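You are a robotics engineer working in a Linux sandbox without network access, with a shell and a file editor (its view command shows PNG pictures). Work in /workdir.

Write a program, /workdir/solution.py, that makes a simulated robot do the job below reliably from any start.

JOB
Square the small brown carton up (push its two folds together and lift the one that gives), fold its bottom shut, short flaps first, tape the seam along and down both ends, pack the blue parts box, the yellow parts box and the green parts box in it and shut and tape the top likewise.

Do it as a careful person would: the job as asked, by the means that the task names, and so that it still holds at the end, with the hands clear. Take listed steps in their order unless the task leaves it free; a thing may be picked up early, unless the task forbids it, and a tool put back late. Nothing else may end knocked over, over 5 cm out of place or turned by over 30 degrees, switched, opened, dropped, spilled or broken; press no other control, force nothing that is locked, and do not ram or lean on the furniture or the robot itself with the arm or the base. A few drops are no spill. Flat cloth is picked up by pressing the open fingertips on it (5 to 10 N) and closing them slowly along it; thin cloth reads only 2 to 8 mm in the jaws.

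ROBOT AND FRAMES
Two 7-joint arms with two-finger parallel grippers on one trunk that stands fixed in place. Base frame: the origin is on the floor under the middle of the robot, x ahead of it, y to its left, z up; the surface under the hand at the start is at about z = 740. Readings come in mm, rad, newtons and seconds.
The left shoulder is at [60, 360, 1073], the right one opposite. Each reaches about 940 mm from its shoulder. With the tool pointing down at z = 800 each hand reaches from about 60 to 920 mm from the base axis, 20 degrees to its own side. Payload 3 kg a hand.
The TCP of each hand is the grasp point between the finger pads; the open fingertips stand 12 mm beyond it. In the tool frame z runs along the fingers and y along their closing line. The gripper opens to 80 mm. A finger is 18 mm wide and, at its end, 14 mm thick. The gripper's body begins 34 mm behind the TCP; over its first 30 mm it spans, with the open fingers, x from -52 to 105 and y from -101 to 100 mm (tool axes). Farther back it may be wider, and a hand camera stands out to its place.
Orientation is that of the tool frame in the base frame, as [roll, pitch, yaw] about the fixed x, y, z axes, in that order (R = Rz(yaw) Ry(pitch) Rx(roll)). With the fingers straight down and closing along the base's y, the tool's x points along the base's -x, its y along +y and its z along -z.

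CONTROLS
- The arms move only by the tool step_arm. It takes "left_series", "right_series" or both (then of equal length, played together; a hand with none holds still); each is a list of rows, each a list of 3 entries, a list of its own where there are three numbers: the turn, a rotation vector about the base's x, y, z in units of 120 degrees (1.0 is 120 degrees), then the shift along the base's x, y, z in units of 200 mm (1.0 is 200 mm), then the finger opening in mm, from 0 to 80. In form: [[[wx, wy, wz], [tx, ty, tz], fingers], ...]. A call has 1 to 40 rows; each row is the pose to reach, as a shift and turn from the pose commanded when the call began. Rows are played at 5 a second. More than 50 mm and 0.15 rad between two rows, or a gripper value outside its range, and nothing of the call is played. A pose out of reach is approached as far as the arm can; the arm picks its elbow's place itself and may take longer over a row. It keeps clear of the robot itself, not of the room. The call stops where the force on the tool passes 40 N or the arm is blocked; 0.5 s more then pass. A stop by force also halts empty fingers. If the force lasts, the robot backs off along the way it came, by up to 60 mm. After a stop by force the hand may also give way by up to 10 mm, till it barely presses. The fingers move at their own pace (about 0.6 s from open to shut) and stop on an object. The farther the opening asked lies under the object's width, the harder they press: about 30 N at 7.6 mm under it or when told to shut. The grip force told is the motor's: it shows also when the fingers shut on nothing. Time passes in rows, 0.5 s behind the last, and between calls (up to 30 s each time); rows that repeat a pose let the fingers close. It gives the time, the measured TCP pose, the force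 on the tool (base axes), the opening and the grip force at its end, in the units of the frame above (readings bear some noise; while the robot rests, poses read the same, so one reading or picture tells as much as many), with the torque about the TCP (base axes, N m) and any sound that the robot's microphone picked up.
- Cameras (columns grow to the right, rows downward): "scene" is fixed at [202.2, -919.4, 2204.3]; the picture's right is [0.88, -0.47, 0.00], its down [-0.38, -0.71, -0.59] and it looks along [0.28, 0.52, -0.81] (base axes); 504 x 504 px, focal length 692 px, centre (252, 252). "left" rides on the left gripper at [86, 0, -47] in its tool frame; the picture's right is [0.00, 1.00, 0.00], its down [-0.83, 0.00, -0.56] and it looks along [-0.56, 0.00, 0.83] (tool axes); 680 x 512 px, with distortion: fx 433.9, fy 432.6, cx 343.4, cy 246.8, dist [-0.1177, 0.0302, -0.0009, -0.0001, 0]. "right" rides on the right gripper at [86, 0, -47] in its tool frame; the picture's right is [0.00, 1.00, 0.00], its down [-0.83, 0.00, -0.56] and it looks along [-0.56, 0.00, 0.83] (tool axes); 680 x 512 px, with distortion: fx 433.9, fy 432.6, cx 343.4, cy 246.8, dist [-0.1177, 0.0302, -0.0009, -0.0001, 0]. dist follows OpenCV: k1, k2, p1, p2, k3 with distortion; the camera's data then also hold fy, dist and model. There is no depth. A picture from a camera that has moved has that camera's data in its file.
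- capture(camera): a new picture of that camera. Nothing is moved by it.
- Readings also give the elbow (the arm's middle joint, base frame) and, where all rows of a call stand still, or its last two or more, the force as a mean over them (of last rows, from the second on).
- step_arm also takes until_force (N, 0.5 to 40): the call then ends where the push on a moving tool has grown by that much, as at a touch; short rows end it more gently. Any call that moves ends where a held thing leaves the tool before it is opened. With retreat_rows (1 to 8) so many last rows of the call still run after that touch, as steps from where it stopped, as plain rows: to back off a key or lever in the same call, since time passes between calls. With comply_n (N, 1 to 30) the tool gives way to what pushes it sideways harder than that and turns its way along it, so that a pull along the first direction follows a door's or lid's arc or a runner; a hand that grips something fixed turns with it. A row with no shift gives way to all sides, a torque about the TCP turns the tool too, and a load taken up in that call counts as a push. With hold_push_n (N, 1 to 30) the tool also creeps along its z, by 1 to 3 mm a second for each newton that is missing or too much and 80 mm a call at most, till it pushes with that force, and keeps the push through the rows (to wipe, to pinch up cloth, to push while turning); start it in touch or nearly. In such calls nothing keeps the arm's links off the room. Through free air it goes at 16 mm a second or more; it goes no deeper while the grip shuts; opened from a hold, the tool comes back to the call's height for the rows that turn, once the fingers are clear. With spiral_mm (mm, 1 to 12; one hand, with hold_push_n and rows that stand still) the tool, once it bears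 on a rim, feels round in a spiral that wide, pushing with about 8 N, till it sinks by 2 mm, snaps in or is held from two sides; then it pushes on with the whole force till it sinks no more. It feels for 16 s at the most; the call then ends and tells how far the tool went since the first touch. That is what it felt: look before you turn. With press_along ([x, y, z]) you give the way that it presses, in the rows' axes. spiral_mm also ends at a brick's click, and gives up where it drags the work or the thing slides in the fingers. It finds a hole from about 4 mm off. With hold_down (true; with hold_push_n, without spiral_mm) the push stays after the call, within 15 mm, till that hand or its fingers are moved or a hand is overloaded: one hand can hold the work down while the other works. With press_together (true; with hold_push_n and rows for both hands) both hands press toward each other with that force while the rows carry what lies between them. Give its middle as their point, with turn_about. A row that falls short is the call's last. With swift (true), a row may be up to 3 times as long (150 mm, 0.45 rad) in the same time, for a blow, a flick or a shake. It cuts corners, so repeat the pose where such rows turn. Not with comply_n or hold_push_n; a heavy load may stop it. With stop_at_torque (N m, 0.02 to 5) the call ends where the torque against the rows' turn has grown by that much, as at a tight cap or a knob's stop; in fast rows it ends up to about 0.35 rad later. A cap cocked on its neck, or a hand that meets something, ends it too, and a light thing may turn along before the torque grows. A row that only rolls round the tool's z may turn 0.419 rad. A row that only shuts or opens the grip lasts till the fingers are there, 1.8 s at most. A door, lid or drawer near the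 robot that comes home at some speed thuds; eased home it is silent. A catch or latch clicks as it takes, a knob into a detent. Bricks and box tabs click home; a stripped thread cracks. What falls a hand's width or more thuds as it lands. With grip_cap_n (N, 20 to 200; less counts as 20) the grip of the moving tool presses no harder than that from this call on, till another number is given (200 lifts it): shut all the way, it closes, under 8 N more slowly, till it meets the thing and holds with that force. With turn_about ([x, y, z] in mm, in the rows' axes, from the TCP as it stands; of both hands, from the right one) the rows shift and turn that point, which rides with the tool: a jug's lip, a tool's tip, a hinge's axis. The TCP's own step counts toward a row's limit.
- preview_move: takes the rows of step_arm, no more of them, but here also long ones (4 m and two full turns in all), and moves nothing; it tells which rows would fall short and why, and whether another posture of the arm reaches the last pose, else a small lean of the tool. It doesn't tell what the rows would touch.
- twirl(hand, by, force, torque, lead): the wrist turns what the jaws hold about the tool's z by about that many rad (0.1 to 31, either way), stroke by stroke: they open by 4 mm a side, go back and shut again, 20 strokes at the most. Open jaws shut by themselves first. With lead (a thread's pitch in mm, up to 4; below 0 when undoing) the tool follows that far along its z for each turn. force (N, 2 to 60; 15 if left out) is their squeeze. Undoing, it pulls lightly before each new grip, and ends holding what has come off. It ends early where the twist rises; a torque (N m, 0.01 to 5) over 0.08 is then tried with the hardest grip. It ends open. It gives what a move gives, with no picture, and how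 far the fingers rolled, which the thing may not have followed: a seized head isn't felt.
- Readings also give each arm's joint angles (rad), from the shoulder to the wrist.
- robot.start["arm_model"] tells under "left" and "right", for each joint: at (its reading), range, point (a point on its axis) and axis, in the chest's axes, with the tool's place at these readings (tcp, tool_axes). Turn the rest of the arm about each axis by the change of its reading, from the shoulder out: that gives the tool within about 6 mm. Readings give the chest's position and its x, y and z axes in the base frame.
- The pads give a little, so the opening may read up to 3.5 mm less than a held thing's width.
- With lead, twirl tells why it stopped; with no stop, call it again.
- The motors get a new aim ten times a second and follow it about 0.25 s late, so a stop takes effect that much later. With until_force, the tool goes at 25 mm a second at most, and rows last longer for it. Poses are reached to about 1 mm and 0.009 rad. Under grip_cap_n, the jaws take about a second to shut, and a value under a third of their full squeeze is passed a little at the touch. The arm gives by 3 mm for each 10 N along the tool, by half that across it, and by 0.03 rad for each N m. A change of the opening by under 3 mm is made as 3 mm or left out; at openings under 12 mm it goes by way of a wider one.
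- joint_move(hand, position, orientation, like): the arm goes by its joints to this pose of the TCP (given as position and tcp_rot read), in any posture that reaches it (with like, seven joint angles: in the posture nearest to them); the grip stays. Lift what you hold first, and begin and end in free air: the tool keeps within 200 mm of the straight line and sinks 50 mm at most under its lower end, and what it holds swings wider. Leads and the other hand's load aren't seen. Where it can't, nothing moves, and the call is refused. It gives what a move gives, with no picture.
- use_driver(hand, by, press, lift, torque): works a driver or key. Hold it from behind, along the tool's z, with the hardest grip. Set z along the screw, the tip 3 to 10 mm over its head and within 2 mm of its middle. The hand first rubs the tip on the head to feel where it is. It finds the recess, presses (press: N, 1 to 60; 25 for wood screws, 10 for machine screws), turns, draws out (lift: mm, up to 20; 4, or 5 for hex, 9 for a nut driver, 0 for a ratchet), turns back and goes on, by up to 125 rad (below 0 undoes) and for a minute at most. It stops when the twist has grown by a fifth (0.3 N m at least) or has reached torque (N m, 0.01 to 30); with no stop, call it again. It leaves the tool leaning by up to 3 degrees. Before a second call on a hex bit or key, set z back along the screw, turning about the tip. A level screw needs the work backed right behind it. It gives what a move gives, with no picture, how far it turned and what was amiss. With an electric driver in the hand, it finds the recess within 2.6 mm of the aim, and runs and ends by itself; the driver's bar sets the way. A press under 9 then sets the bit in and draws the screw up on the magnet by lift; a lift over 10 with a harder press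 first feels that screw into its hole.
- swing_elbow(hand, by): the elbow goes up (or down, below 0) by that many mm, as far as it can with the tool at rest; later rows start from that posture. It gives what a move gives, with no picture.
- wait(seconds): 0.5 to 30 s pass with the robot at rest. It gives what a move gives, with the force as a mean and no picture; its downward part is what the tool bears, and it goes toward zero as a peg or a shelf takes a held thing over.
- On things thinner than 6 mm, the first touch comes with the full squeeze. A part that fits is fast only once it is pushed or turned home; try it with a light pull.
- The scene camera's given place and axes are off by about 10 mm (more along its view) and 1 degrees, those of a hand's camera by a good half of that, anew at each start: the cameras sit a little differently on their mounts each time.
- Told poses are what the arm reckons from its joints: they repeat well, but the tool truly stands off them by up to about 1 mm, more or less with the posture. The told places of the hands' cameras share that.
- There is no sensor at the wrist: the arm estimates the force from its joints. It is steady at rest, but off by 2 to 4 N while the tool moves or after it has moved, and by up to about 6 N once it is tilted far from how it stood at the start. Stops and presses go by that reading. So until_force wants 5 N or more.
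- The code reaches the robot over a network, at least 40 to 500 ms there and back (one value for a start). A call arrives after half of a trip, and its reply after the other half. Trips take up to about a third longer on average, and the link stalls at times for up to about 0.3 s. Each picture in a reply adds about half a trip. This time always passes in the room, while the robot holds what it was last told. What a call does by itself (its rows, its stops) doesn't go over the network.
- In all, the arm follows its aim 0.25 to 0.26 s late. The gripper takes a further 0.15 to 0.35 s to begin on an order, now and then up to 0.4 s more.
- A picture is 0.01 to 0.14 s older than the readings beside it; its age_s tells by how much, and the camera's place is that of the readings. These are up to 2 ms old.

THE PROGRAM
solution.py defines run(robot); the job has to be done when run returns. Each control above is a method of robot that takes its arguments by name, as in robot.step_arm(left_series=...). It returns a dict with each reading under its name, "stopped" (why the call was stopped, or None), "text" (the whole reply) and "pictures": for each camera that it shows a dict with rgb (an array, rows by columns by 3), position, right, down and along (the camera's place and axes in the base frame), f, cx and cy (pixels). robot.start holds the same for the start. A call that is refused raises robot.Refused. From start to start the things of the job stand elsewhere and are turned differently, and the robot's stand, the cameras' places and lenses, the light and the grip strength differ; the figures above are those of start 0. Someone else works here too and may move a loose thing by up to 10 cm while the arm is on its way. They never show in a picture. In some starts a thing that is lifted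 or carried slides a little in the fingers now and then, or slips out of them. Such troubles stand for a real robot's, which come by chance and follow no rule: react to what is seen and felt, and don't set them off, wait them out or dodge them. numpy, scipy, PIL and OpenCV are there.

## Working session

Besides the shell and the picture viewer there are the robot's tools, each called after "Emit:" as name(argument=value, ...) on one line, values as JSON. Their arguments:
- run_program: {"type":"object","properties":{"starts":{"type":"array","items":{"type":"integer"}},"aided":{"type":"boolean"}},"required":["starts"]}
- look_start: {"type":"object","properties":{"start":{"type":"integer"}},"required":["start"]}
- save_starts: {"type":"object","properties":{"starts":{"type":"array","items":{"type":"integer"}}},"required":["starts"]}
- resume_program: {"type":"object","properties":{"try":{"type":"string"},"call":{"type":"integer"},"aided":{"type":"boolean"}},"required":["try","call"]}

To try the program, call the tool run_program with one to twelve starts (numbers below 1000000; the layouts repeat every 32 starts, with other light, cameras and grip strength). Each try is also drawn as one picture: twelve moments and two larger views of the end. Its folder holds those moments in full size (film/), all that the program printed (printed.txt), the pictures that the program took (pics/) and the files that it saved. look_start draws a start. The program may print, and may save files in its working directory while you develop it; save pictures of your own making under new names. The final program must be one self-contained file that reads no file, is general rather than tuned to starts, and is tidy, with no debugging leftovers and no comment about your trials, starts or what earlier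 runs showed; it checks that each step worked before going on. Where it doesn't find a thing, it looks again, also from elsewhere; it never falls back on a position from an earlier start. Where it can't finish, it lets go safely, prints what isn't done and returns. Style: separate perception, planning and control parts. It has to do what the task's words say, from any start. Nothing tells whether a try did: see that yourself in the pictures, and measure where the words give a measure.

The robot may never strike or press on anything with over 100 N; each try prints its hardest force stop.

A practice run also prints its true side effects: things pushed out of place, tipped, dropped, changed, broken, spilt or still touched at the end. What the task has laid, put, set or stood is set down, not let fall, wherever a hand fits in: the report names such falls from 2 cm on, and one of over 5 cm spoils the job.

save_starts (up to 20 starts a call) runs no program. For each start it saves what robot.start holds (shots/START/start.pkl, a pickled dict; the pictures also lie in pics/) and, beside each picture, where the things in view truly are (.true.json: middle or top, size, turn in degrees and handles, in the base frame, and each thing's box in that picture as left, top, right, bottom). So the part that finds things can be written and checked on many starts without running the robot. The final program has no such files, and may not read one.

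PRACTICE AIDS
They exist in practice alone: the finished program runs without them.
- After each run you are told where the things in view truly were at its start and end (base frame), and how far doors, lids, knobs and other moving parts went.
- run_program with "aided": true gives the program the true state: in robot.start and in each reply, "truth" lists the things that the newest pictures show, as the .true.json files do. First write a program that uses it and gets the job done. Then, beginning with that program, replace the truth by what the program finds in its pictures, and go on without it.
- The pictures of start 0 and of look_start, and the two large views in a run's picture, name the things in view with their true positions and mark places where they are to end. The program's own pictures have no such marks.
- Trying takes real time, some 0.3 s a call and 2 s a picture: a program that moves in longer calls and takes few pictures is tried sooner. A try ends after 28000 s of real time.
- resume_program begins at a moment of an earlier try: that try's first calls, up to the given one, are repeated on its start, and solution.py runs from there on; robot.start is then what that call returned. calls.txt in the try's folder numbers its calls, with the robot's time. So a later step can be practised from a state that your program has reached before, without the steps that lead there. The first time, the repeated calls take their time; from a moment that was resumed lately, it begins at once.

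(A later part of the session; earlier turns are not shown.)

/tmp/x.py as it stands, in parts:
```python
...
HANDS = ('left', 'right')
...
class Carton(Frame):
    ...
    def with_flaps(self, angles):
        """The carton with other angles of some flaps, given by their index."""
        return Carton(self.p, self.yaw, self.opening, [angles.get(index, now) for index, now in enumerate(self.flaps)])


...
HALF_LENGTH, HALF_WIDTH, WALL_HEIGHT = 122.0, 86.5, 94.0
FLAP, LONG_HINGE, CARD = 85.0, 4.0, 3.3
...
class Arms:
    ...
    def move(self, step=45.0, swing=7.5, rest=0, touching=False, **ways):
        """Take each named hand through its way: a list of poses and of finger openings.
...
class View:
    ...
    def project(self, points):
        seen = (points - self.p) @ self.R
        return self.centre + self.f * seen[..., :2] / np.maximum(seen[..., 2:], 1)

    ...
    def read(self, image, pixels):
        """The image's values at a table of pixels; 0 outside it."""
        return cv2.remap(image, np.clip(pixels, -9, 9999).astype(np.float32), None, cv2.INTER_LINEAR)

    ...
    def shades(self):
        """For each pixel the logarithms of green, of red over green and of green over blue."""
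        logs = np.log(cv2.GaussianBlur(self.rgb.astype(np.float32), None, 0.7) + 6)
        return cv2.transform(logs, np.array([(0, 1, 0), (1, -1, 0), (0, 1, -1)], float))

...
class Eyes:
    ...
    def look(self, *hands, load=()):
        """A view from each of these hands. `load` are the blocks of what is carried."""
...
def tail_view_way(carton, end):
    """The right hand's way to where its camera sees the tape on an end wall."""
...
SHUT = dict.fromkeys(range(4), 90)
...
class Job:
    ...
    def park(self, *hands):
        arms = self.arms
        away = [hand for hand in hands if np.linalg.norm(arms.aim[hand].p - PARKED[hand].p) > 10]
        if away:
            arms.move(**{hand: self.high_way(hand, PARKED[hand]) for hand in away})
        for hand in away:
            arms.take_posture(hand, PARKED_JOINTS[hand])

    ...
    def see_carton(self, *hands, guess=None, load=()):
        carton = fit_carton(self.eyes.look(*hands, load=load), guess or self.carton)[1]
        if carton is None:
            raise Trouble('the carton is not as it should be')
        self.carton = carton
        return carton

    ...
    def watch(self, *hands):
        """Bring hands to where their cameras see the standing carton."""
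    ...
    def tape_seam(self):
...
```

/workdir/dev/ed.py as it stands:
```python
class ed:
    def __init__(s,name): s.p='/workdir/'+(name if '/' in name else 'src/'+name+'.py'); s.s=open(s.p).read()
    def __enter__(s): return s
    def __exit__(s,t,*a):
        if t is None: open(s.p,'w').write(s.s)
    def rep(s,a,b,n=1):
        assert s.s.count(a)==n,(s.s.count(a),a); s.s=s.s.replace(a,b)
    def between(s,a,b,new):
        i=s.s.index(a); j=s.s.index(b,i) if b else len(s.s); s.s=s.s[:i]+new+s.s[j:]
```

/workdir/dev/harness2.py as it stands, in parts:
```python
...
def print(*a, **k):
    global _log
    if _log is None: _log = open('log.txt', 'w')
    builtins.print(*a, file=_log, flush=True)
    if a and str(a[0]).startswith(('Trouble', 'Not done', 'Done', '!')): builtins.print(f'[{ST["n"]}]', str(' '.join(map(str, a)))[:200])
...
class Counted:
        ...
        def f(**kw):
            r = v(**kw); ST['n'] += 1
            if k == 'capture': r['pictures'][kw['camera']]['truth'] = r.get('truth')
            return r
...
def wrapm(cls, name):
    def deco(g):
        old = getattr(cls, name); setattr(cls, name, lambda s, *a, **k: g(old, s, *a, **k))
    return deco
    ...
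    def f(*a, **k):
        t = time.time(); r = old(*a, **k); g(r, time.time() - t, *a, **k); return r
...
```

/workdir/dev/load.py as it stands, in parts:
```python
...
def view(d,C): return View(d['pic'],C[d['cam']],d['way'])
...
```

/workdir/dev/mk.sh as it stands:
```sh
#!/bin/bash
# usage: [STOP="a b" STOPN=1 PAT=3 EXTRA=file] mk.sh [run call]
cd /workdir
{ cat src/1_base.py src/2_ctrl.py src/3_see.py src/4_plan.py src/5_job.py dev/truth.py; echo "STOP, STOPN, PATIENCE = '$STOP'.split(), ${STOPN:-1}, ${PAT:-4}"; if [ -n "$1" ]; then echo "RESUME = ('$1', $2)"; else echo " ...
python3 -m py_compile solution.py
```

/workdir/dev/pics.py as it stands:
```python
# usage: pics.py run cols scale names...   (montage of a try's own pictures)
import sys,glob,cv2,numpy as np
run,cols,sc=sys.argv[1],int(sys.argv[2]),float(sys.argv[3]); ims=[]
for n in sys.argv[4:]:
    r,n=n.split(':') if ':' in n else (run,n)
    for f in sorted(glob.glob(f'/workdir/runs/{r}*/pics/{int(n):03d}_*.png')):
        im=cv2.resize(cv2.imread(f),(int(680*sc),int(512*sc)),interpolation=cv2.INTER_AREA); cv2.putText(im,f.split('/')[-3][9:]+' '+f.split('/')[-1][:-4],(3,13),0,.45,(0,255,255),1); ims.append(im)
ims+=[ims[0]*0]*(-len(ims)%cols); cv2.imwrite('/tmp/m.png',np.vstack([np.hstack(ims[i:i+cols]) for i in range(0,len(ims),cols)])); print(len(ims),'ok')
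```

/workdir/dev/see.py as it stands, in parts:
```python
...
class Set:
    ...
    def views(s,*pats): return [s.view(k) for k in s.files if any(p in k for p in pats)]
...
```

```bash
cd /workdir; sed -n '/== tape_seam/,$p' runs/094_start224/log.txt | grep -v "HELD" | cut -c1-170 | sed -n 1,58p; echo; sed -n '/== tape_seam/,$p' runs/094_start232/log.txt | grep -E "SAG|TAPE|inhand (take|lay|put)|roll:" | cut -c1-170; ls runs/094_start224/*inspect*; ls runs/094_start224/pics/*.png | sed 's/.*\///' | tail -45 | tr '\n' ' '
```

```text
== tape_seam @123 t=244
  [127] tape_seam:1825 | l lag[-1.2 -2.  12.4] F[ 0.1  0.3 20.7] g79.6   
    [129] CARTON see_carton [ 669.6 -224.5  923. ] 75.3 op87.8 [90. 90. 90. 90.] err[0.6 0.  0.3 0.1] [-0.  0. -0. -0.] (8, 0.97, 1379, 0.93) 0.4s 
    [132] GUN [ 717.3 -541.9  769. ] 5.3 0 err [-1.4  1.3  0.3] (0, 1.0, 424) 0.1s 
    [134] GUN [ 716.4 -541.7  769. ] 5.4 0 err [-2.2  1.6  0.4] (0, 0.99, 228) 0.1s 
  [135] grasp_gun:1863 | r lag[-0.8  0.6 -1.7] F[-0.8 -1.4  1.2] g60.0   
    [136] inhand grasp_gun red t c[-38.3  17.8  -0.5] h[54.7  0.2 -0.2] tilt 0 g22.0 z769
    [138] inhand take_gun red t c[-38.9  17.8  -0.2] h[54.8  0.1 -0.3] tilt 35 g22.0 z849
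    [139] inhand lay_tape red t c[-38.9  17.2   1.9] h[54.8  0.1 -3.7] tilt 93 g22.0 z1040
    [140] SAG [ 4.  -0.3] x-0.8 true 3.4 -0.4 x0.3
  [141] roll:1947 | r lag[-0.2 -1.5  1. ] F[-2.2 -6.8 -2.5] g22.2   j4=1.45
    [141] inhand roll red t c[-38.4  18.    1.6] h[54.5 -1.1 -4.1] tilt 89 g22.2 z1043
  [142] roll:1947 | r lag[-0.7 -1.6  0.7] F[-1.8 -6.2 -3. ] g23.4 rip  j4=1.51
    [142] inhand roll red t c[-37.3  20.8   1.8] h[54.1 -4.7 -3.5] tilt 89 g23.4 z1098
  [143] roll:1947 | r lag[ 0.5 -0.2  5.2] F[-4.2 -5.   9.4] g22.0 rip  j4=1.44
    [143] inhand roll red t c[-39.8  17.7   2.3] h[52.9  0.5 -3.3] tilt 89 g22.0 z1122
  [144] roll:1947 | r lag[ 0.9 -0.9  4.9] F[-1.9 -4.6 10.4] g22.0 rip, rip, rip  j4=1.93
    [144] inhand roll red t c[-40.6  17.3   1.9] h[53.2 -0.  -3.6] tilt 90 g22.0 z1122
  [147] lay_tape:1972 | l lag[ 1.2 -2.4 11.6] F[-0.8  0.1 21.8] g79.8   
  [148] roll:1947 | r lag[0.8 0.5 0.6] F[-2.  -1.3 -0.2] g22.2 rip, rip, rip  j4=2.34
    [148] inhand roll red t c[-40.1  16.3   1.6] h[53.5  0.6 -3.4] tilt 89 g22.2 z1117
  [149] roll:1947 | r lag[0.6 0.2 0.1] F[-2.4  1.9 -1.7] g23.0 rip  j4=2.99
    [149] inhand roll red t c[-41.7  15.1   1.4] h[52.2  2.8 -3.9] tilt 90 g23.0 z1017
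  [150] roll:1947 | r lag[ 0.7  0.8 -0.3] F[-2.4 -0.1 -1.8] g23.9   j4=2.92
    [150] inhand roll red t c[-42.4  12.6   1.6] h[51.7  5.6 -3.3] tilt 90 g23.9 z966
  [151] roll:1947 | r lag[ 0.5 -0.6  0. ] F[-2.4 -3.2 -2.5] g22.0   j4=2.84
    [151] inhand roll red t c[-43.5  16.4   1.3] h[50.8  0.7 -3.2] tilt 89 g22.0 z1063
  [152] lay_tape:1978 | r lag[ 0.2 -0.5  0.7] F[ 0.7 -2.9 -3.3] g22.0 snap  
    [152] inhand lay_tape red t c[-42.2  17.6   2.4] h[51.  -0.1 -2.9] tilt 42 g22.0 z1001
    [154] SAG [4.4 0.6] x-0.8 true 3.7 0.1 x-3.7
    [155] inhand put_gun red t c[-39.9  17.3  12.8] h[ 48.2   0.3 -15.5] tilt 14 g22.0 z879
    [156] SAG None x-0.8 true 18.4 0.8 x-2.5
    [157] inhand put_gun red t c[-40.3  17.6  13.7] h[ 48.8   0.1 -15.7] tilt 3 g22.0 z820
    [158] inhand put_gun red t c[-40.7  17.8  12.1] h[ 48.6  -0.  -13.7] tilt 0 g22.0 z769
    [161] GUN [ 721.  -540.9  769. ] 5.4 0 err [-1.7  1.3  0.4] (0, 1.0, 354) 0.1s 
== inspect_tape @161 t=340
    [167] CARTON inspect_tape [ 669.7 -223.9  923. ] 75.1 op87.7 [90. 90. 90. 90.] err[1.1 0.1 0.1 0. ] [-0. -0. -0. -0.] (8, 0.98, 1634, 0.8) 0.5s 
    [167] TAPE 1.00 (23, 92, 99) (23, 21, 89)
    [172] TAPE 0.00 (10, -3, 47)
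Trouble in inspect_tape: the tape does not reach down both ends.
== look_round @173 t=374
    [191] CARTON look_round [ 669.6 -224.3  923. ] 75.2 op87.8 [86. 86. 89. 86.] err[0.7 0.1 0.2 0.1] [-4. -4. -1. -4.] (8, 0.96, 4098, 0.76) 0.9s 
    [191] GUN [ 721.  -540.7  769. ] 5.3 0 err [-1.7  1.5  0.3] (0, 0.99, 1699) 0.2s 
    [191] BOX blue [636.5 227.  740. ] 119 40 err [-0.5  0.  -0.1]  (0.97, 1161, 0.98, -1.5) 0.1s 
    [191] BOX yellow [811.2 257.9 740. ] 1 40 err [0.2 0.9 0.8]  (0.96, 891, 0.99, -0.1) 0.1s 
    [191] BOX green [855.9 103.7 740. ] 129 40 err [-0.1  0.7  0.7]  (0.69, 943, 0.98, -2.2) 0.1s 
== tape_seam @194 t=403
  [199] tape_seam:1825 | l lag[-0.8 -1.9 12.4] F[-0.7  0.1 21.7] g79.6   
    [201] CARTON see_carton [ 670.4 -224.   923. ] 75.1 op87.2 [90. 90. 90. 90.] err[ 1.2 -0.6  0.1 -0.5] [-0.  0. -0.  0.] (8, 0.97, 1358, 0.66) (35, 0.98, 1358, 0.66) (
    [204] GUN [ 721.5 -540.5  769. ] 5.4 0 err [-1.1  1.6  0.4] (0, 1.0, 424) 0.1s 
    [206] GUN [ 721.8 -540.4  769. ] 5.5 0 err [-0.8  1.7  0.5] (0, 0.99, 231) 0.1s 
    [208] inhand grasp_gun red t c[-38.1  17.7   0.1] h[54.9  0.2  0.3] tilt 0 g22.0 z769
    [210] inhand take_gun red t c[-37.8  17.7  -0. ] h[55.1  0.2  0.5] tilt 36 g22.0 z846
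    [211] inhand lay_tape red t c[-38.6  16.8  -0.3] h[54.7 -0.1  1. ] tilt 90 g22.0 z1041
    [212] SAG [-0.4 -0.1] x-0.8 true -0.8 0.2 x0.5
  [213] roll:1947 | r lag[-0.8 -1.9 -0.2] F[-2.5 -7.2 -3. ] g22.0   j4=1.44
    [213] inhand roll red t c[-38.1  18.   -0.1] h[54.9 -1.2  1.2] tilt 90 g22.0 z1041
  [214] roll:1947 | r lag[-0.2 -1.1 -0.6] F[-2.3 -7.7 -3.7] g23.4   j4=1.50

    [137] inhand take_gun red t c[-37.5  17.5   0. ] h[56.   0.1  0.3] tilt 36 g21.8 z847
    [138] inhand lay_tape red t c[-38.   17.1  -0.7] h[55.5 -0.2  0.1] tilt 89 g21.8 z1041
    [139] SAG [-0.8 -0.2] x0.3 true -0.5 -0.4 x1.1
  [140] roll:1947 | r lag[-0.6 -1.2  1.3] F[ 2.4 -5.5 -4.3] g22.1   j4=1.43
  [141] roll:1947 | r lag[-1.  -1.9  0.6] F[ 1.6 -4.2 -3.1] g22.4 rip  j4=1.49
  [142] roll:1947 | r lag[ 0.7 -0.   4.9] F[ 3.5 -1.1  6.2] g21.8 rip, rip  j4=1.44
  [143] roll:1947 | r lag[ 0.9 -0.2  4.4] F[ 2.5 -1.2  7.4] g21.8 rip, rip, rip  j4=1.93
  [144] roll:1947 | r lag[0.6 0.1 5.6] F[ 2.3 -1.9 10.1] g21.8   j4=1.93
  [148] roll:1947 | r lag[0.7 1.3 1.3] F[3.2 3.7 2.6] g21.8 rip, rip, rip  j4=2.35
  [149] roll:1947 | r lag[ 0.5  3.3 -0.7] F[ 2.3  8.3 -3.2] g22.4 rip  j4=2.94
  [150] roll:1947 | r lag[ 0.7  2.9 -0.2] F[ 4.1  8.2 -3.8] g23.2 rip  j4=2.87
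  [151] roll:1947 | r lag[-0.1  0.9 -0.1] F[ 2.3  0.2 -3.5] g22.1   j4=2.83
    [152] inhand lay_tape red t c[-38.3  17.1   0.8] h[55.3  0.6 -2.2] tilt 42 g21.8 z1000
    [154] SAG [3.2 1. ] x1.5 true 1.8 -0.5 x0.4
    [155] inhand put_gun red t c[-39.   17.6   1.2] h[54.6  1.3 -2.1] tilt 1 g21.8 z880
    [156] SAG [3.9 1.5] x1.5 true 1.4 -0.8 x0.7
    [157] inhand put_gun red t c[-38.6  18.    1.3] h[55.4  0.4 -1.7] tilt 2 g21.8 z821
    [158] inhand put_gun red t c[-39.1  17.7   0.8] h[54.8  1.2 -1.9] tilt 2 g21.8 z769
    [167] TAPE 1.00 (23, 91, 100) (23, 23, 90)
    [172] TAPE 1.00 (10, 40, 50)
    [175] TAPE 1.00 (10, 99, 104)
runs/094_start224/v166_inspecttape_l.pkl
runs/094_start224/v167_inspecttape_r.pkl
runs/094_start224/v171_inspecttape_r.pkl
runs/094_start224/v238_inspecttape_l.pkl
runs/094_start224/v239_inspecttape_r.pkl
runs/094_start224/v243_inspecttape_r.pkl
110_left.png 116_left.png 117_right.png 124_right.png 136_left.png 137_right.png 140_right.png 148_left.png 149_right.png 155_left.png 156_right.png 159_right.png 161_right.png 164_right.png 168_right.png 185_right.png 187_right.png 193_right.png 198_left.png 199_right.png 204_right.png 208_left.png 209_right.png 212_left.png 213_right.png 215_left.png 216_right.png 218_left.png 219_right.png 221_left.png 222_right.png 224_left.png 225_right.png 235_left.png 236_right.png 240_right.png 242_right.png 245_right.png 248_right.png 264_right.png 267_right.png 272_right.png 277_left.png 278_right.png 283_right.png 
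```

```bash
cd /workdir; sed -n '/== tape_seam @194/,$p' runs/094_start224/log.txt | grep -E "SAG|TAPE|inhand (roll)|roll:" | cut -c1-150; python3 dev/pics.py 094_start224 3 0.62 198 199 204 277 278 283; grep -n "def tape_shows" -A28 src/3_see.py
```

```text
    [212] SAG [-0.4 -0.1] x-0.8 true -0.8 0.2 x0.5
  [213] roll:1947 | r lag[-0.8 -1.9 -0.2] F[-2.5 -7.2 -3. ] g22.0   j4=1.44
    [213] inhand roll red t c[-38.1  18.   -0.1] h[54.9 -1.2  1.2] tilt 90 g22.0 z1041
  [214] roll:1947 | r lag[-0.2 -1.1 -0.6] F[-2.3 -7.7 -3.7] g23.4   j4=1.50
    [214] inhand roll red t c[-37.9  20.3  -0.3] h[53.6 -4.9  0.2] tilt 90 g23.4 z1097
  [215] roll:1947 | r lag[ 0.5 -0.1  5.2] F[-3.4 -3.9  8.4] g22.0 rip  j4=1.44
    [215] inhand roll red t c[-40.   17.7   0.6] h[53.   0.1  0.9] tilt 90 g22.0 z1122
  [216] roll:1947 | r lag[ 0.5 -0.7  5. ] F[-3.1 -4.4 11.1] g22.0 rip, rip, rip  j4=1.93
    [216] inhand roll red t c[-39.8  16.4  -0. ] h[53.2 -0.2  0.5] tilt 90 g22.0 z1122
  [220] roll:1947 | r lag[0.7 0.7 0.1] F[-1.9 -0.6 -1.7] g22.2 rip, rip, rip  j4=2.35
    [220] inhand roll red t c[-40.6  16.2   0.1] h[53.1  1.3  0.3] tilt 90 g22.2 z1117
  [221] roll:1947 | r lag[ 0.3  1.5 -0.7] F[-1.3  1.  -1.1] g23.0   j4=2.95
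    [221] inhand roll red t c[-41.9  14.7  -0.9] h[52.2  2.9  0.6] tilt 90 g23.0 z1016
  [222] roll:1947 | r lag[ 0.6  1.1 -0.5] F[-2.8  0.8 -1.1] g24.1   j4=2.87
    [222] inhand roll red t c[-42.8  11.7  -0.6] h[51.6  6.1  0.5] tilt 90 g24.1 z966
  [223] roll:1947 | r lag[ 0.2 -0.  -0.4] F[-4.3 -3.4 -2.3] g22.0 snap  j4=2.83
    [223] inhand roll red t c[-43.2  16.7  -0.5] h[50.6  0.5  0.5] tilt 90 g22.0 z1063
    [226] SAG [-0.   0.5] x-0.8 true -1.0 0.1 x-3.4
    [228] SAG None x-0.8 true 18.7 0.6 x-3.4
    [239] TAPE 1.00 (23, 93, 98) (23, 22, 90)
    [244] TAPE 0.00 (10, -4, 49)
6 ok
454:def tape_shows(views, carton, spots):
455-    """Whether the colour at all these spots of the seam is that of tape, between card on both sides."""
456-    across = np.array([-46, -12, 12, 46])[:, None, None] * X
457-    points, seen, taped = carton.points(spots + across), False, False
458-    for view in views:
459-        shown = view.shows(points.reshape(-1, 3)).reshape(4, -1).all(0)
460-        blurred = cv2.GaussianBlur(2 * view.shades[..., 1] + view.shades[..., 2], None, 1.5)
461-        orange = view.read(blurred, view.project(points))
462-        contrast = orange[1:3].min(0) - orange[::3].max(0)
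463-        seen, taped = seen | shown, taped | shown & (contrast > 0.12)
464-        INFO.append((int(shown.sum()), int(100 * contrast[shown].min(initial=9)), int(100 * contrast[shown].max(initial=-9))))
465-    return seen.mean() > 0.6 and taped[seen].all()
466-
467-
468-def patches(views, stuff, height, least):
469-    """Where on the table the views show patches of a stuff, taken to lie at this height and to cover `least` mm²."""
470-    spots = []
471-    for view in views:
472-        mask = cv2.morphologyEx((view.likeness(stuff) > 0.5) * view.clear, cv2.MORPH_CLOSE, np.ones((15, 15), np.uint8))
473-        _, _, stats, middles = cv2.connectedComponentsWithStats(mask)
474-        places = view.onto(middles[1:], height)
475-        areas = stats[1:, cv2.CC_STAT_AREA] * (view.depth(places) / view.f) ** 2
476-        spots += [(area, place) for area, place in zip(areas, places)
477-                  if area > least and 470 < place[0] < 1010 and abs(place[1]) < 900]
478-    kept = []
479-    for _, place in sorted(spots, key=lambda spot: -spot[0]):
480-        if all(np.linalg.norm(place - other) > 35 for other in kept):
481-            kept.append(place)
482-    return kept[:8]
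```

View /tmp/m.png

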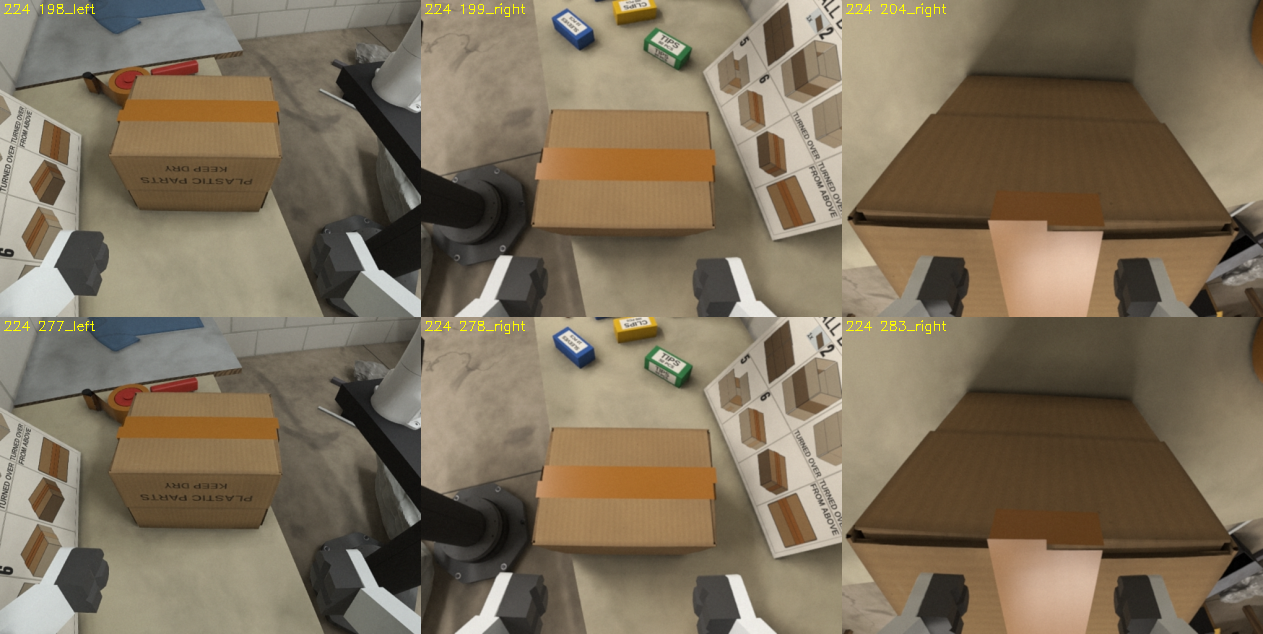

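```bash
cd /workdir; cat > dev/x10.py <<'E'
def tails(job):
    arms, carton = job.arms, job.carton
    job.park(*HANDS); job.watch(*HANDS); carton = job.see_carton(*HANDS, guess=carton.with_flaps(SHUT)); job.park('left')
    for end in (-1, 1):
        way = tail_view_way(carton, end); arms.move(right=way); view, = job.eyes.look('right'); arms.move(right=way[-2::-1])
        spots = np.array([(0, end * (HALF_LENGTH + CARD / 2), -down) for down in range(8, 81, 6)], float)
        points = carton.points(spots + np.array([-46, -12, 12, 46])[:, None, None] * X)
        orange = view.read(cv2.GaussianBlur(2 * view.shades[..., 1] + view.shades[..., 2], None, 1.5), view.project(points))
        print('! tail', end, (100 * (orange[1:3].min(0) - orange[::3].max(0))).astype(int).tolist())
def experiment(job):
    job.tape_seam(); tails(job)
E
cat > /tmp/v.py <<'E'
UP_FAR_WALL = [(-114, -62, 86), (-104, -34, 86), (-96, -6, 86)]
DOWN_NEAR_WALL = [(130, -4, 22), (127, -30, 22), (124, -54, 22)]
E
cat /tmp/v.py dev/x10.py > /tmp/x.py; EXTRA=/tmp/x.py dev/mk.sh 094_start224 123
```

```text
(no output)
```

Emit:
resume_program(try="094_start224", call=123, aided=true)

```text
start 224: the program ran to its end; ended at 380 s after 53 calls; force stops 0; side effects: none; picture: runs/095_start224/film.png
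truly, at the start (base frame, mm): small brown carton middle [730.0, -100.0, 742.0], turned -90.0 degrees; blue parts box middle [637.0, 227.0, 760.0], turned 119.0 degrees; small brown carton inside top [685.0, -100.0, 828.0], turned -90.0 degrees; yellow parts box middle [662.0, 92.0, 760.0], turned 39.0 degrees; green parts box middle [856.0, 103.0, 760.0], turned -52.0 degrees; small brown carton front bottom flap middle [636.0, -100.0, 742.0], turned to 0.0 degrees (shut 90.0, open 0.0); small brown carton left bottom flap middle [640.0, -65.0, 749.0], turned to 0.0 degrees (shut 90.0, open 0.0); small brown carton back bottom flap middle [636.0, -270.0, 752.0], turned to 0.0 degrees (shut 90.0, open 0.0); small brown carton right bottom flap middle [640.0, -305.0, 745.0], turned to -0.0 degrees (shut 90.0, open 0.0); small brown carton left wall middle [730.0, -65.0, 749.0], turned to 2.0 degrees (shut 90.0, open 0.0); small brown carton back wall middle [730.0, -270.0, 752.0], turned to 178.0 degrees (shut 90.0, open 0.0); red button middle [640.0, 380.0, 746.0], turned -90.0 degrees; small brown carton right wall middle [730.0, -305.0, 745.0], turned to 2.0 degrees (shut 90.0, open 0.0); blue upper shell middle [760.0, 360.0, 750.0], turned 5.0 degrees; cream shaft socket middle [633.0, 459.0, 750.0], turned -80.0 degrees; small brown carton left top flap middle [820.0, -65.0, 749.0], turned to 0.0 degrees (shut 90.0, open 0.0)
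truly, at the end (base frame, mm): small brown carton middle [644.0, -308.0, 876.0], turned -15.0 degrees; blue parts box middle [637.0, 227.0, 760.0], turned 119.0 degrees; small brown carton inside top [667.0, -224.0, 921.0], turned -15.0 degrees; yellow parts box middle [811.0, 257.0, 760.0], turned -180.0 degrees; green parts box middle [856.0, 103.0, 760.0], turned -52.0 degrees; small brown carton front bottom flap middle [655.0, -266.0, 927.0], turned to 90.2 degrees (shut 90.0, open 0.0); small brown carton left bottom flap middle [593.0, -206.0, 923.0], turned to 90.0 degrees (shut 90.0, open 0.0); small brown carton right bottom flap middle [746.0, -243.0, 923.0], turned to 90.0 degrees (shut 90.0, open 0.0); small brown carton back bottom flap middle [684.0, -183.0, 927.0], turned to 90.3 degrees (shut 90.0, open 0.0); small brown carton left wall middle [552.0, -193.0, 876.0], turned to 87.7 degrees (shut 90.0, open 0.0); small brown carton right wall middle [788.0, -256.0, 876.0], turned to 87.7 degrees (shut 90.0, open 0.0); small brown carton front top flap middle [645.0, -307.0, 783.0], turned to 1.1 degrees (shut 90.0, open 0.0); small brown carton back wall middle [695.0, -142.0, 876.0], turned to 92.3 degrees (shut 90.0, open 0.0); red button middle [640.0, 380.0, 746.0], turned -90.0 degrees; cream shaft socket middle [633.0, 459.0, 750.0], turned -80.0 degrees; small brown carton left top flap middle [552.0, -193.0, 787.0], turned to 0.0 degrees (shut 90.0, open 0.0)
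truly, parts that move: small brown carton front bottom flap turns from 90 (shut) to 0 (open) degrees: 0 at the start, -4.1 to 90.3 on the way, 90.2 at the end; small brown carton left bottom flap turns from 90 (shut) to 0 (open) degrees: 0 at the start, 0 to 117.6 on the way, 90 at the end; small brown carton back bottom flap turns from 90 (shut) to 0 (open) degrees: 0 at the start, -2.9 to 90.3 on the way, 90.3 at the end; small brown carton right bottom flap turns from 90 (shut) to 0 (open) degrees: -0 at the start, -0.3 to 118.8 on the way, 90 at the end; small brown carton left wall turns from 90 (shut) to 0 (open) degrees: 2 at the start, 2 to 89.8 on the way, 87.7 at the end; small brown carton back wall turns from 90 (shut) to 0 (open) degrees: 178 at the start, 90.2 to 178 on the way, 92.3 at the end; small brown carton right wall turns from 90 (shut) to 0 (open) degrees: 2 at the start, 2 to 89.8 on the way, 87.7 at the end; small brown carton left top flap turns from 90 (shut) to 0 (open) degrees: 0 at the start, 0 to 0 on the way, 0 at the end
[173] ! tail -1 [51, 44, 40, 45, 43, 47, 50, 53, 8, 0, -2, -4, -3]
[176] ! tail 1 [102, 105, 104, 95, 99, 0, 0, 0, 0, 1, 1, 0, -1]
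```

```bash
cd /workdir; grep -E "SAG|TAPE|inhand (roll)|roll:" runs/095_start224/log.txt | cut -c1-150; ls runs/095_start224/pics/*.png | tail -2;  python3 dev/pics.py 095_start224 2 0.8 $(ls runs/095_start224/pics/*.png | tail -2 | sed 's/.*\///; s/_.*//'); sed -n '/== tape_seam/,$p' runs/094_start232/log.txt | grep -E "inhand (roll)" | cut -c1-170
```

```text
    [140] SAG [3.2 0.2] x0.3 true 3.1 0.0 x0.1
  [141] roll:1947 | r lag[-1.  -1.3  0.8] F[-2.4 -8.2 -1.8] g23.6   j4=1.52
    [141] inhand roll red t c[-38.6  20.5   1.6] h[53.3 -5.  -2. ] tilt 89 g23.6 z1041
  [142] roll:1947 | r lag[-1.  -1.4 -0.1] F[-3.3 -6.2 -4.2] g25.1 rip  j4=1.60
    [142] inhand roll red t c[-36.9  23.1   1.6] h[52.6 -8.8 -2.4] tilt 89 g25.1 z1096
  [143] roll:1947 | r lag[ 0.2 -0.1  8.8] F[-4.1 -5.9 14.8] g22.0 rip, rip  j4=1.44
    [143] inhand roll red t c[-42.6  17.4   1.6] h[50.4  0.5 -2.3] tilt 89 g22.0 z1124
  [144] roll:1947 | r lag[0.3 0.1 5.6] F[-3.2 -3.9  9.6] g22.0   j4=1.44
    [144] inhand roll red t c[-42.6  16.7   1.2] h[50.5  0.3 -1.7] tilt 89 g22.0 z1124
  [145] roll:1947 | r lag[ 0.6 -0.3  5.4] F[-2.8 -4.9 12.9] g22.0 rip, rip, rip  j4=1.93
    [145] inhand roll red t c[-42.3  16.7   1.4] h[50.7 -0.  -1.6] tilt 89 g22.0 z1124
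  [149] roll:1947 | r lag[-0.4  0.8  0. ] F[-1.4  1.  -1.6] g22.2 rip, rip, rip  j4=2.35
    [149] inhand roll red t c[-42.7  15.7   1.4] h[51.1  0.8 -2.3] tilt 89 g22.2 z1119
  [150] roll:1947 | r lag[-0.1  1.1 -0.4] F[-2.1  1.5 -1.3] g23.0 rip  j4=2.99
    [150] inhand roll red t c[-44.5  14.2   1.2] h[49.9  3.  -1.5] tilt 90 g23.0 z1017
  [151] roll:1947 | r lag[0.4 0.6 0.1] F[-3.4  0.8 -1.3] g24.1   j4=2.92
    [151] inhand roll red t c[-45.1  11.8   1.2] h[49.5  5.8 -1. ] tilt 90 g24.1 z968
  [152] roll:1947 | r lag[0.6 0.1 0.5] F[-2.4 -2.5 -2.2] g22.0   j4=2.84
    [152] inhand roll red t c[-45.1  16.3   1.3] h[48.4  0.8 -1.9] tilt 89 g22.0 z1066
    [155] SAG [2.7 0.5] x-2.9 true 2.2 0.3 x-6.1
    [157] SAG None x-2.9 true 18.4 0.4 x-6.4
runs/095_start224/pics/206_right.png
runs/095_start224/pics/209_right.png
2 ok
    [140] inhand roll red t c[-37.8  17.6  -0.6] h[55.4 -0.  -0.3] tilt 90 g22.1 z1042
    [141] inhand roll red t c[-38.3  18.6  -0.6] h[55.3 -1.9 -0.3] tilt 90 g22.4 z1097
    [142] inhand roll red t c[-38.6  17.5  -0.6] h[54.4  0.  -0.8] tilt 90 g21.8 z1121
    [143] inhand roll red t c[-38.1  16.8  -1.2] h[54.9  0.1 -0.1] tilt 90 g21.8 z1120
    [144] inhand roll red t c[-38.1  17.1  -0.9] h[54.9  0.4  0.2] tilt 90 g21.8 z1120
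    [148] inhand roll red t c[-38.4  17.3  -0.3] h[55.2  0.5  0.1] tilt 90 g21.8 z1116
    [149] inhand roll red t c[-38.9  17.1  -1.2] h[54.9  2.1  0.7] tilt 90 g22.4 z1015
    [150] inhand roll red t c[-38.7  14.3  -1.1] h[55.1  4.7  0.2] tilt 90 g23.2 z966
    [151] inhand roll red t c[-38.2  17.   -0.7] h[55.5  0.9  0.6] tilt 90 g22.1 z1061
```

View /tmp/m.png

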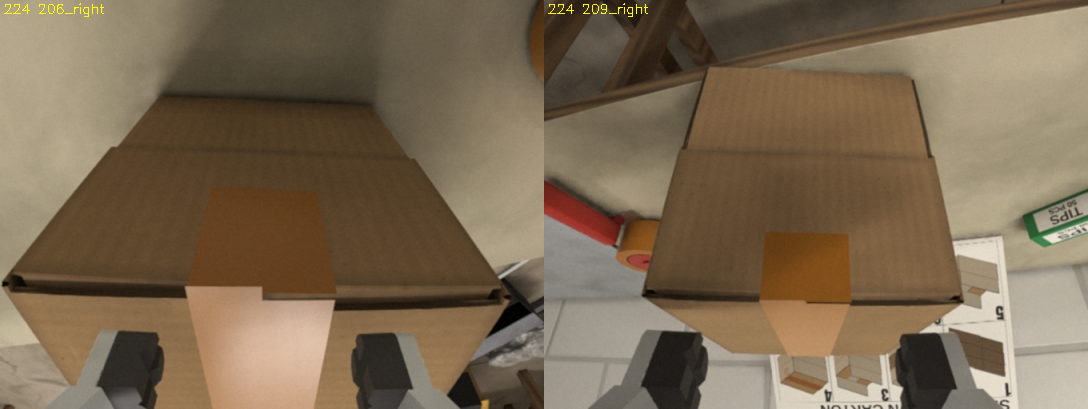

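```bash
cd /workdir; cat > /tmp/v.py <<'E'
UP_FAR_WALL = [(-112, -62, 86), (-104, -34, 86), (-96, -6, 86)]
DOWN_NEAR_WALL = [(126, -2, 22), (120, -24, 22), (114, -46, 22)]
E
cat /tmp/v.py dev/x10.py > /tmp/x.py; EXTRA=/tmp/x.py dev/mk.sh 094_start224 123
```

```text
(no output)
```

Emit:
resume_program(try="094_start224", call=123, aided=true)

```text
start 224: the program ran to its end; ended at 382 s after 53 calls; force stops 0; side effects: none; picture: runs/096_start224/film.png
truly, at the start (base frame, mm): small brown carton middle [730.0, -100.0, 742.0], turned -90.0 degrees; blue parts box middle [637.0, 227.0, 760.0], turned 119.0 degrees; small brown carton inside top [685.0, -100.0, 828.0], turned -90.0 degrees; yellow parts box middle [662.0, 92.0, 760.0], turned 39.0 degrees; green parts box middle [856.0, 103.0, 760.0], turned -52.0 degrees; small brown carton front bottom flap middle [636.0, -100.0, 742.0], turned to 0.0 degrees (shut 90.0, open 0.0); small brown carton left bottom flap middle [640.0, -65.0, 749.0], turned to 0.0 degrees (shut 90.0, open 0.0); small brown carton back bottom flap middle [636.0, -270.0, 752.0], turned to 0.0 degrees (shut 90.0, open 0.0); small brown carton right bottom flap middle [640.0, -305.0, 745.0], turned to -0.0 degrees (shut 90.0, open 0.0); small brown carton left wall middle [730.0, -65.0, 749.0], turned to 2.0 degrees (shut 90.0, open 0.0); small brown carton back wall middle [730.0, -270.0, 752.0], turned to 178.0 degrees (shut 90.0, open 0.0); red button middle [640.0, 380.0, 746.0], turned -90.0 degrees; small brown carton right wall middle [730.0, -305.0, 745.0], turned to 2.0 degrees (shut 90.0, open 0.0); blue upper shell middle [760.0, 360.0, 750.0], turned 5.0 degrees; cream shaft socket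 middle [633.0, 459.0, 750.0], turned -80.0 degrees; small brown carton left top flap middle [820.0, -65.0, 749.0], turned to 0.0 degrees (shut 90.0, open 0.0)
truly, at the end (base frame, mm): small brown carton middle [644.0, -307.0, 876.0], turned -15.0 degrees; blue parts box middle [637.0, 227.0, 760.0], turned 119.0 degrees; small brown carton inside top [667.0, -224.0, 921.0], turned -15.0 degrees; yellow parts box middle [811.0, 257.0, 760.0], turned -180.0 degrees; green parts box middle [856.0, 103.0, 760.0], turned -52.0 degrees; small brown carton front bottom flap middle [655.0, -266.0, 927.0], turned to 90.2 degrees (shut 90.0, open 0.0); small brown carton left bottom flap middle [593.0, -206.0, 923.0], turned to 90.0 degrees (shut 90.0, open 0.0); small brown carton right bottom flap middle [746.0, -243.0, 923.0], turned to 90.0 degrees (shut 90.0, open 0.0); small brown carton back bottom flap middle [684.0, -183.0, 927.0], turned to 90.3 degrees (shut 90.0, open 0.0); small brown carton left wall middle [552.0, -193.0, 876.0], turned to 87.7 degrees (shut 90.0, open 0.0); small brown carton right wall middle [788.0, -256.0, 876.0], turned to 87.7 degrees (shut 90.0, open 0.0); small brown carton front top flap middle [645.0, -307.0, 783.0], turned to 1.0 degrees (shut 90.0, open 0.0); small brown carton back wall middle [695.0, -141.0, 876.0], turned to 92.3 degrees (shut 90.0, open 0.0); red button middle [640.0, 380.0, 746.0], turned -90.0 degrees; cream shaft socket middle [633.0, 459.0, 750.0], turned -80.0 degrees; small brown carton left top flap middle [552.0, -193.0, 787.0], turned to 0.0 degrees (shut 90.0, open 0.0)
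truly, parts that move: small brown carton front bottom flap turns from 90 (shut) to 0 (open) degrees: 0 at the start, 0 to 90.3 on the way, 90.2 at the end; small brown carton left bottom flap turns from 90 (shut) to 0 (open) degrees: 0 at the start, 0 to 90 on the way, 90 at the end; small brown carton back bottom flap turns from 90 (shut) to 0 (open) degrees: 0 at the start, 0 to 90.3 on the way, 90.3 at the end; small brown carton right bottom flap turns from 90 (shut) to 0 (open) degrees: -0 at the start, -0 to 90 on the way, 90 at the end; small brown carton left wall turns from 90 (shut) to 0 (open) degrees: 2 at the start, 2 to 87.7 on the way, 87.7 at the end; small brown carton back wall turns from 90 (shut) to 0 (open) degrees: 178 at the start, 92.3 to 178 on the way, 92.3 at the end; small brown carton right wall turns from 90 (shut) to 0 (open) degrees: 2 at the start, 2 to 87.7 on the way, 87.7 at the end; small brown carton left top flap turns from 90 (shut) to 0 (open) degrees: 0 at the start, 0 to 0 on the way, 0 at the end
[173] ! tail -1 [62, 59, 58, 64, 67, 69, 73, 75, 29, -2, -1, -2, -2]
[176] ! tail 1 [103, 103, 101, 94, 98, 91, 93, 94, 25, 1, 0, 0, 1]
```

```bash
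cd /workdir; grep -E "SAG|TAPE|inhand (roll)|roll:" runs/096_start224/log.txt | cut -c1-150
```

```text
    [140] SAG [0.7 0.5] x-0.7 true 0.2 -1.1 x1.0
  [141] roll:1947 | r lag[ 0.1 -0.7  0.7] F[-1.6 -7.2 -2.1] g23.8   j4=1.52
    [141] inhand roll red t c[-37.4  21.5  -1. ] h[53.5 -5.5 -1.4] tilt 89 g23.8 z1042
  [142] roll:1947 | r lag[-0.7 -1.3 -0. ] F[-1.7 -6.8 -4.7] g25.1 rip  j4=1.60
    [142] inhand roll red t c[-37.   23.8  -1.6] h[52.6 -8.5 -1.2] tilt 89 g25.1 z1098
  [143] roll:1947 | r lag[ 0.3 -0.1  7.3] F[-1.8 -4.  11.5] g22.0 rip, rip  j4=1.44
    [143] inhand roll red t c[-42.1  16.8  -0.9] h[51.  -0.6 -1.1] tilt 89 g22.0 z1124
  [144] roll:1947 | r lag[0.4 0.2 5.6] F[-1.8 -3.3  7.5] g22.0   j4=1.45
    [144] inhand roll red t c[-42.   17.2  -1. ] h[51.  -0.3 -1.3] tilt 89 g22.0 z1124
  [145] roll:1947 | r lag[1.1 0.1 5.3] F[-2.5 -5.4 12.5] g22.0 rip, rip, rip  j4=1.93
    [145] inhand roll red t c[-41.7  17.4  -1.6] h[51.3 -0.3 -1.6] tilt 90 g22.0 z1124
  [149] roll:1947 | r lag[0.6 0.8 0. ] F[-2.5 -0.8 -1.2] g22.2 rip, rip, rip  j4=2.35
    [149] inhand roll red t c[-42.2  15.8  -1.3] h[51.6  1.  -1.9] tilt 89 g22.2 z1118
  [150] roll:1947 | r lag[ 0.5  0.9 -0.1] F[-2.   2.3 -2.3] g23.8 rip  j4=2.96
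    [150] inhand roll red t c[-44.3  13.2  -1.2] h[50.1  4.7 -1.1] tilt 90 g23.8 z1019
  [151] roll:1947 | r lag[ 0.6  1.5 -0.2] F[-2.1  0.8 -2.6] g25.8 rip  j4=2.88
    [151] inhand roll red t c[-46.6   7.9  -1.4] h[49.   9.5 -0.5] tilt 90 g25.8 z975
  [152] roll:1947 | r lag[ 0.2 -0.2 -0.4] F[-3.  -1.7 -2.5] g22.0   j4=2.83
    [152] inhand roll red t c[-46.9  16.4  -1.1] h[46.9  0.2 -1.4] tilt 89 g22.0 z1064
    [155] SAG [0.7 1.2] x-2.4 true 0.1 -1.2 x-7.5
    [157] SAG None x-2.4 true 17.8 -0.8 x-7.8
```

```bash
cd /workdir; python3 - <<'E'
import sys; sys.path.insert(0,'dev')
from ed import ed
with ed('4_plan') as f:
    f.rep("UP_FAR_WALL = [(-128, -62, 86), (-121, -34, 86), (-116, -6, 86)]", "UP_FAR_WALL = [(-112, -62, 86), (-104, -34, 86), (-96, -6, 86)]")
    f.rep("DOWN_NEAR_WALL = [(130, -4, 22), (127, -30, 22), (124, -54, 22)]", "DOWN_NEAR_WALL = [(126, -2, 22), (120, -24, 22), (114, -46, 22)]")
E
cat > dev/x11.py <<'E'
@wrapf
def _tape_shows(r, t, views, carton, spots):
    if len(views) == 1:
        view, end = views[0], np.sign(spots[0][1])
        spots = np.array([(0, end * (HALF_LENGTH + CARD / 2), -down) for down in range(8, 81, 3)], float)
        points = carton.points(spots + np.array([-46, -12, 12, 46])[:, None, None] * X)
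        orange = view.read(cv2.GaussianBlur(2 * view.shades[..., 1] + view.shades[..., 2], None, 1.5), view.project(points))
        print('! tail', int(end), 5 + 3 * int(np.cumprod(orange[1:3].min(0) - orange[::3].max(0) > 0.15).sum()))
@wrapm(Job, 'lay_tape')
def _(old, job):
    print('! grip', job.arms.reading['right_finger_force']); return old(job)
E
EXTRA=dev/x11.py dev/mk.sh
```

```text
(no output)
```

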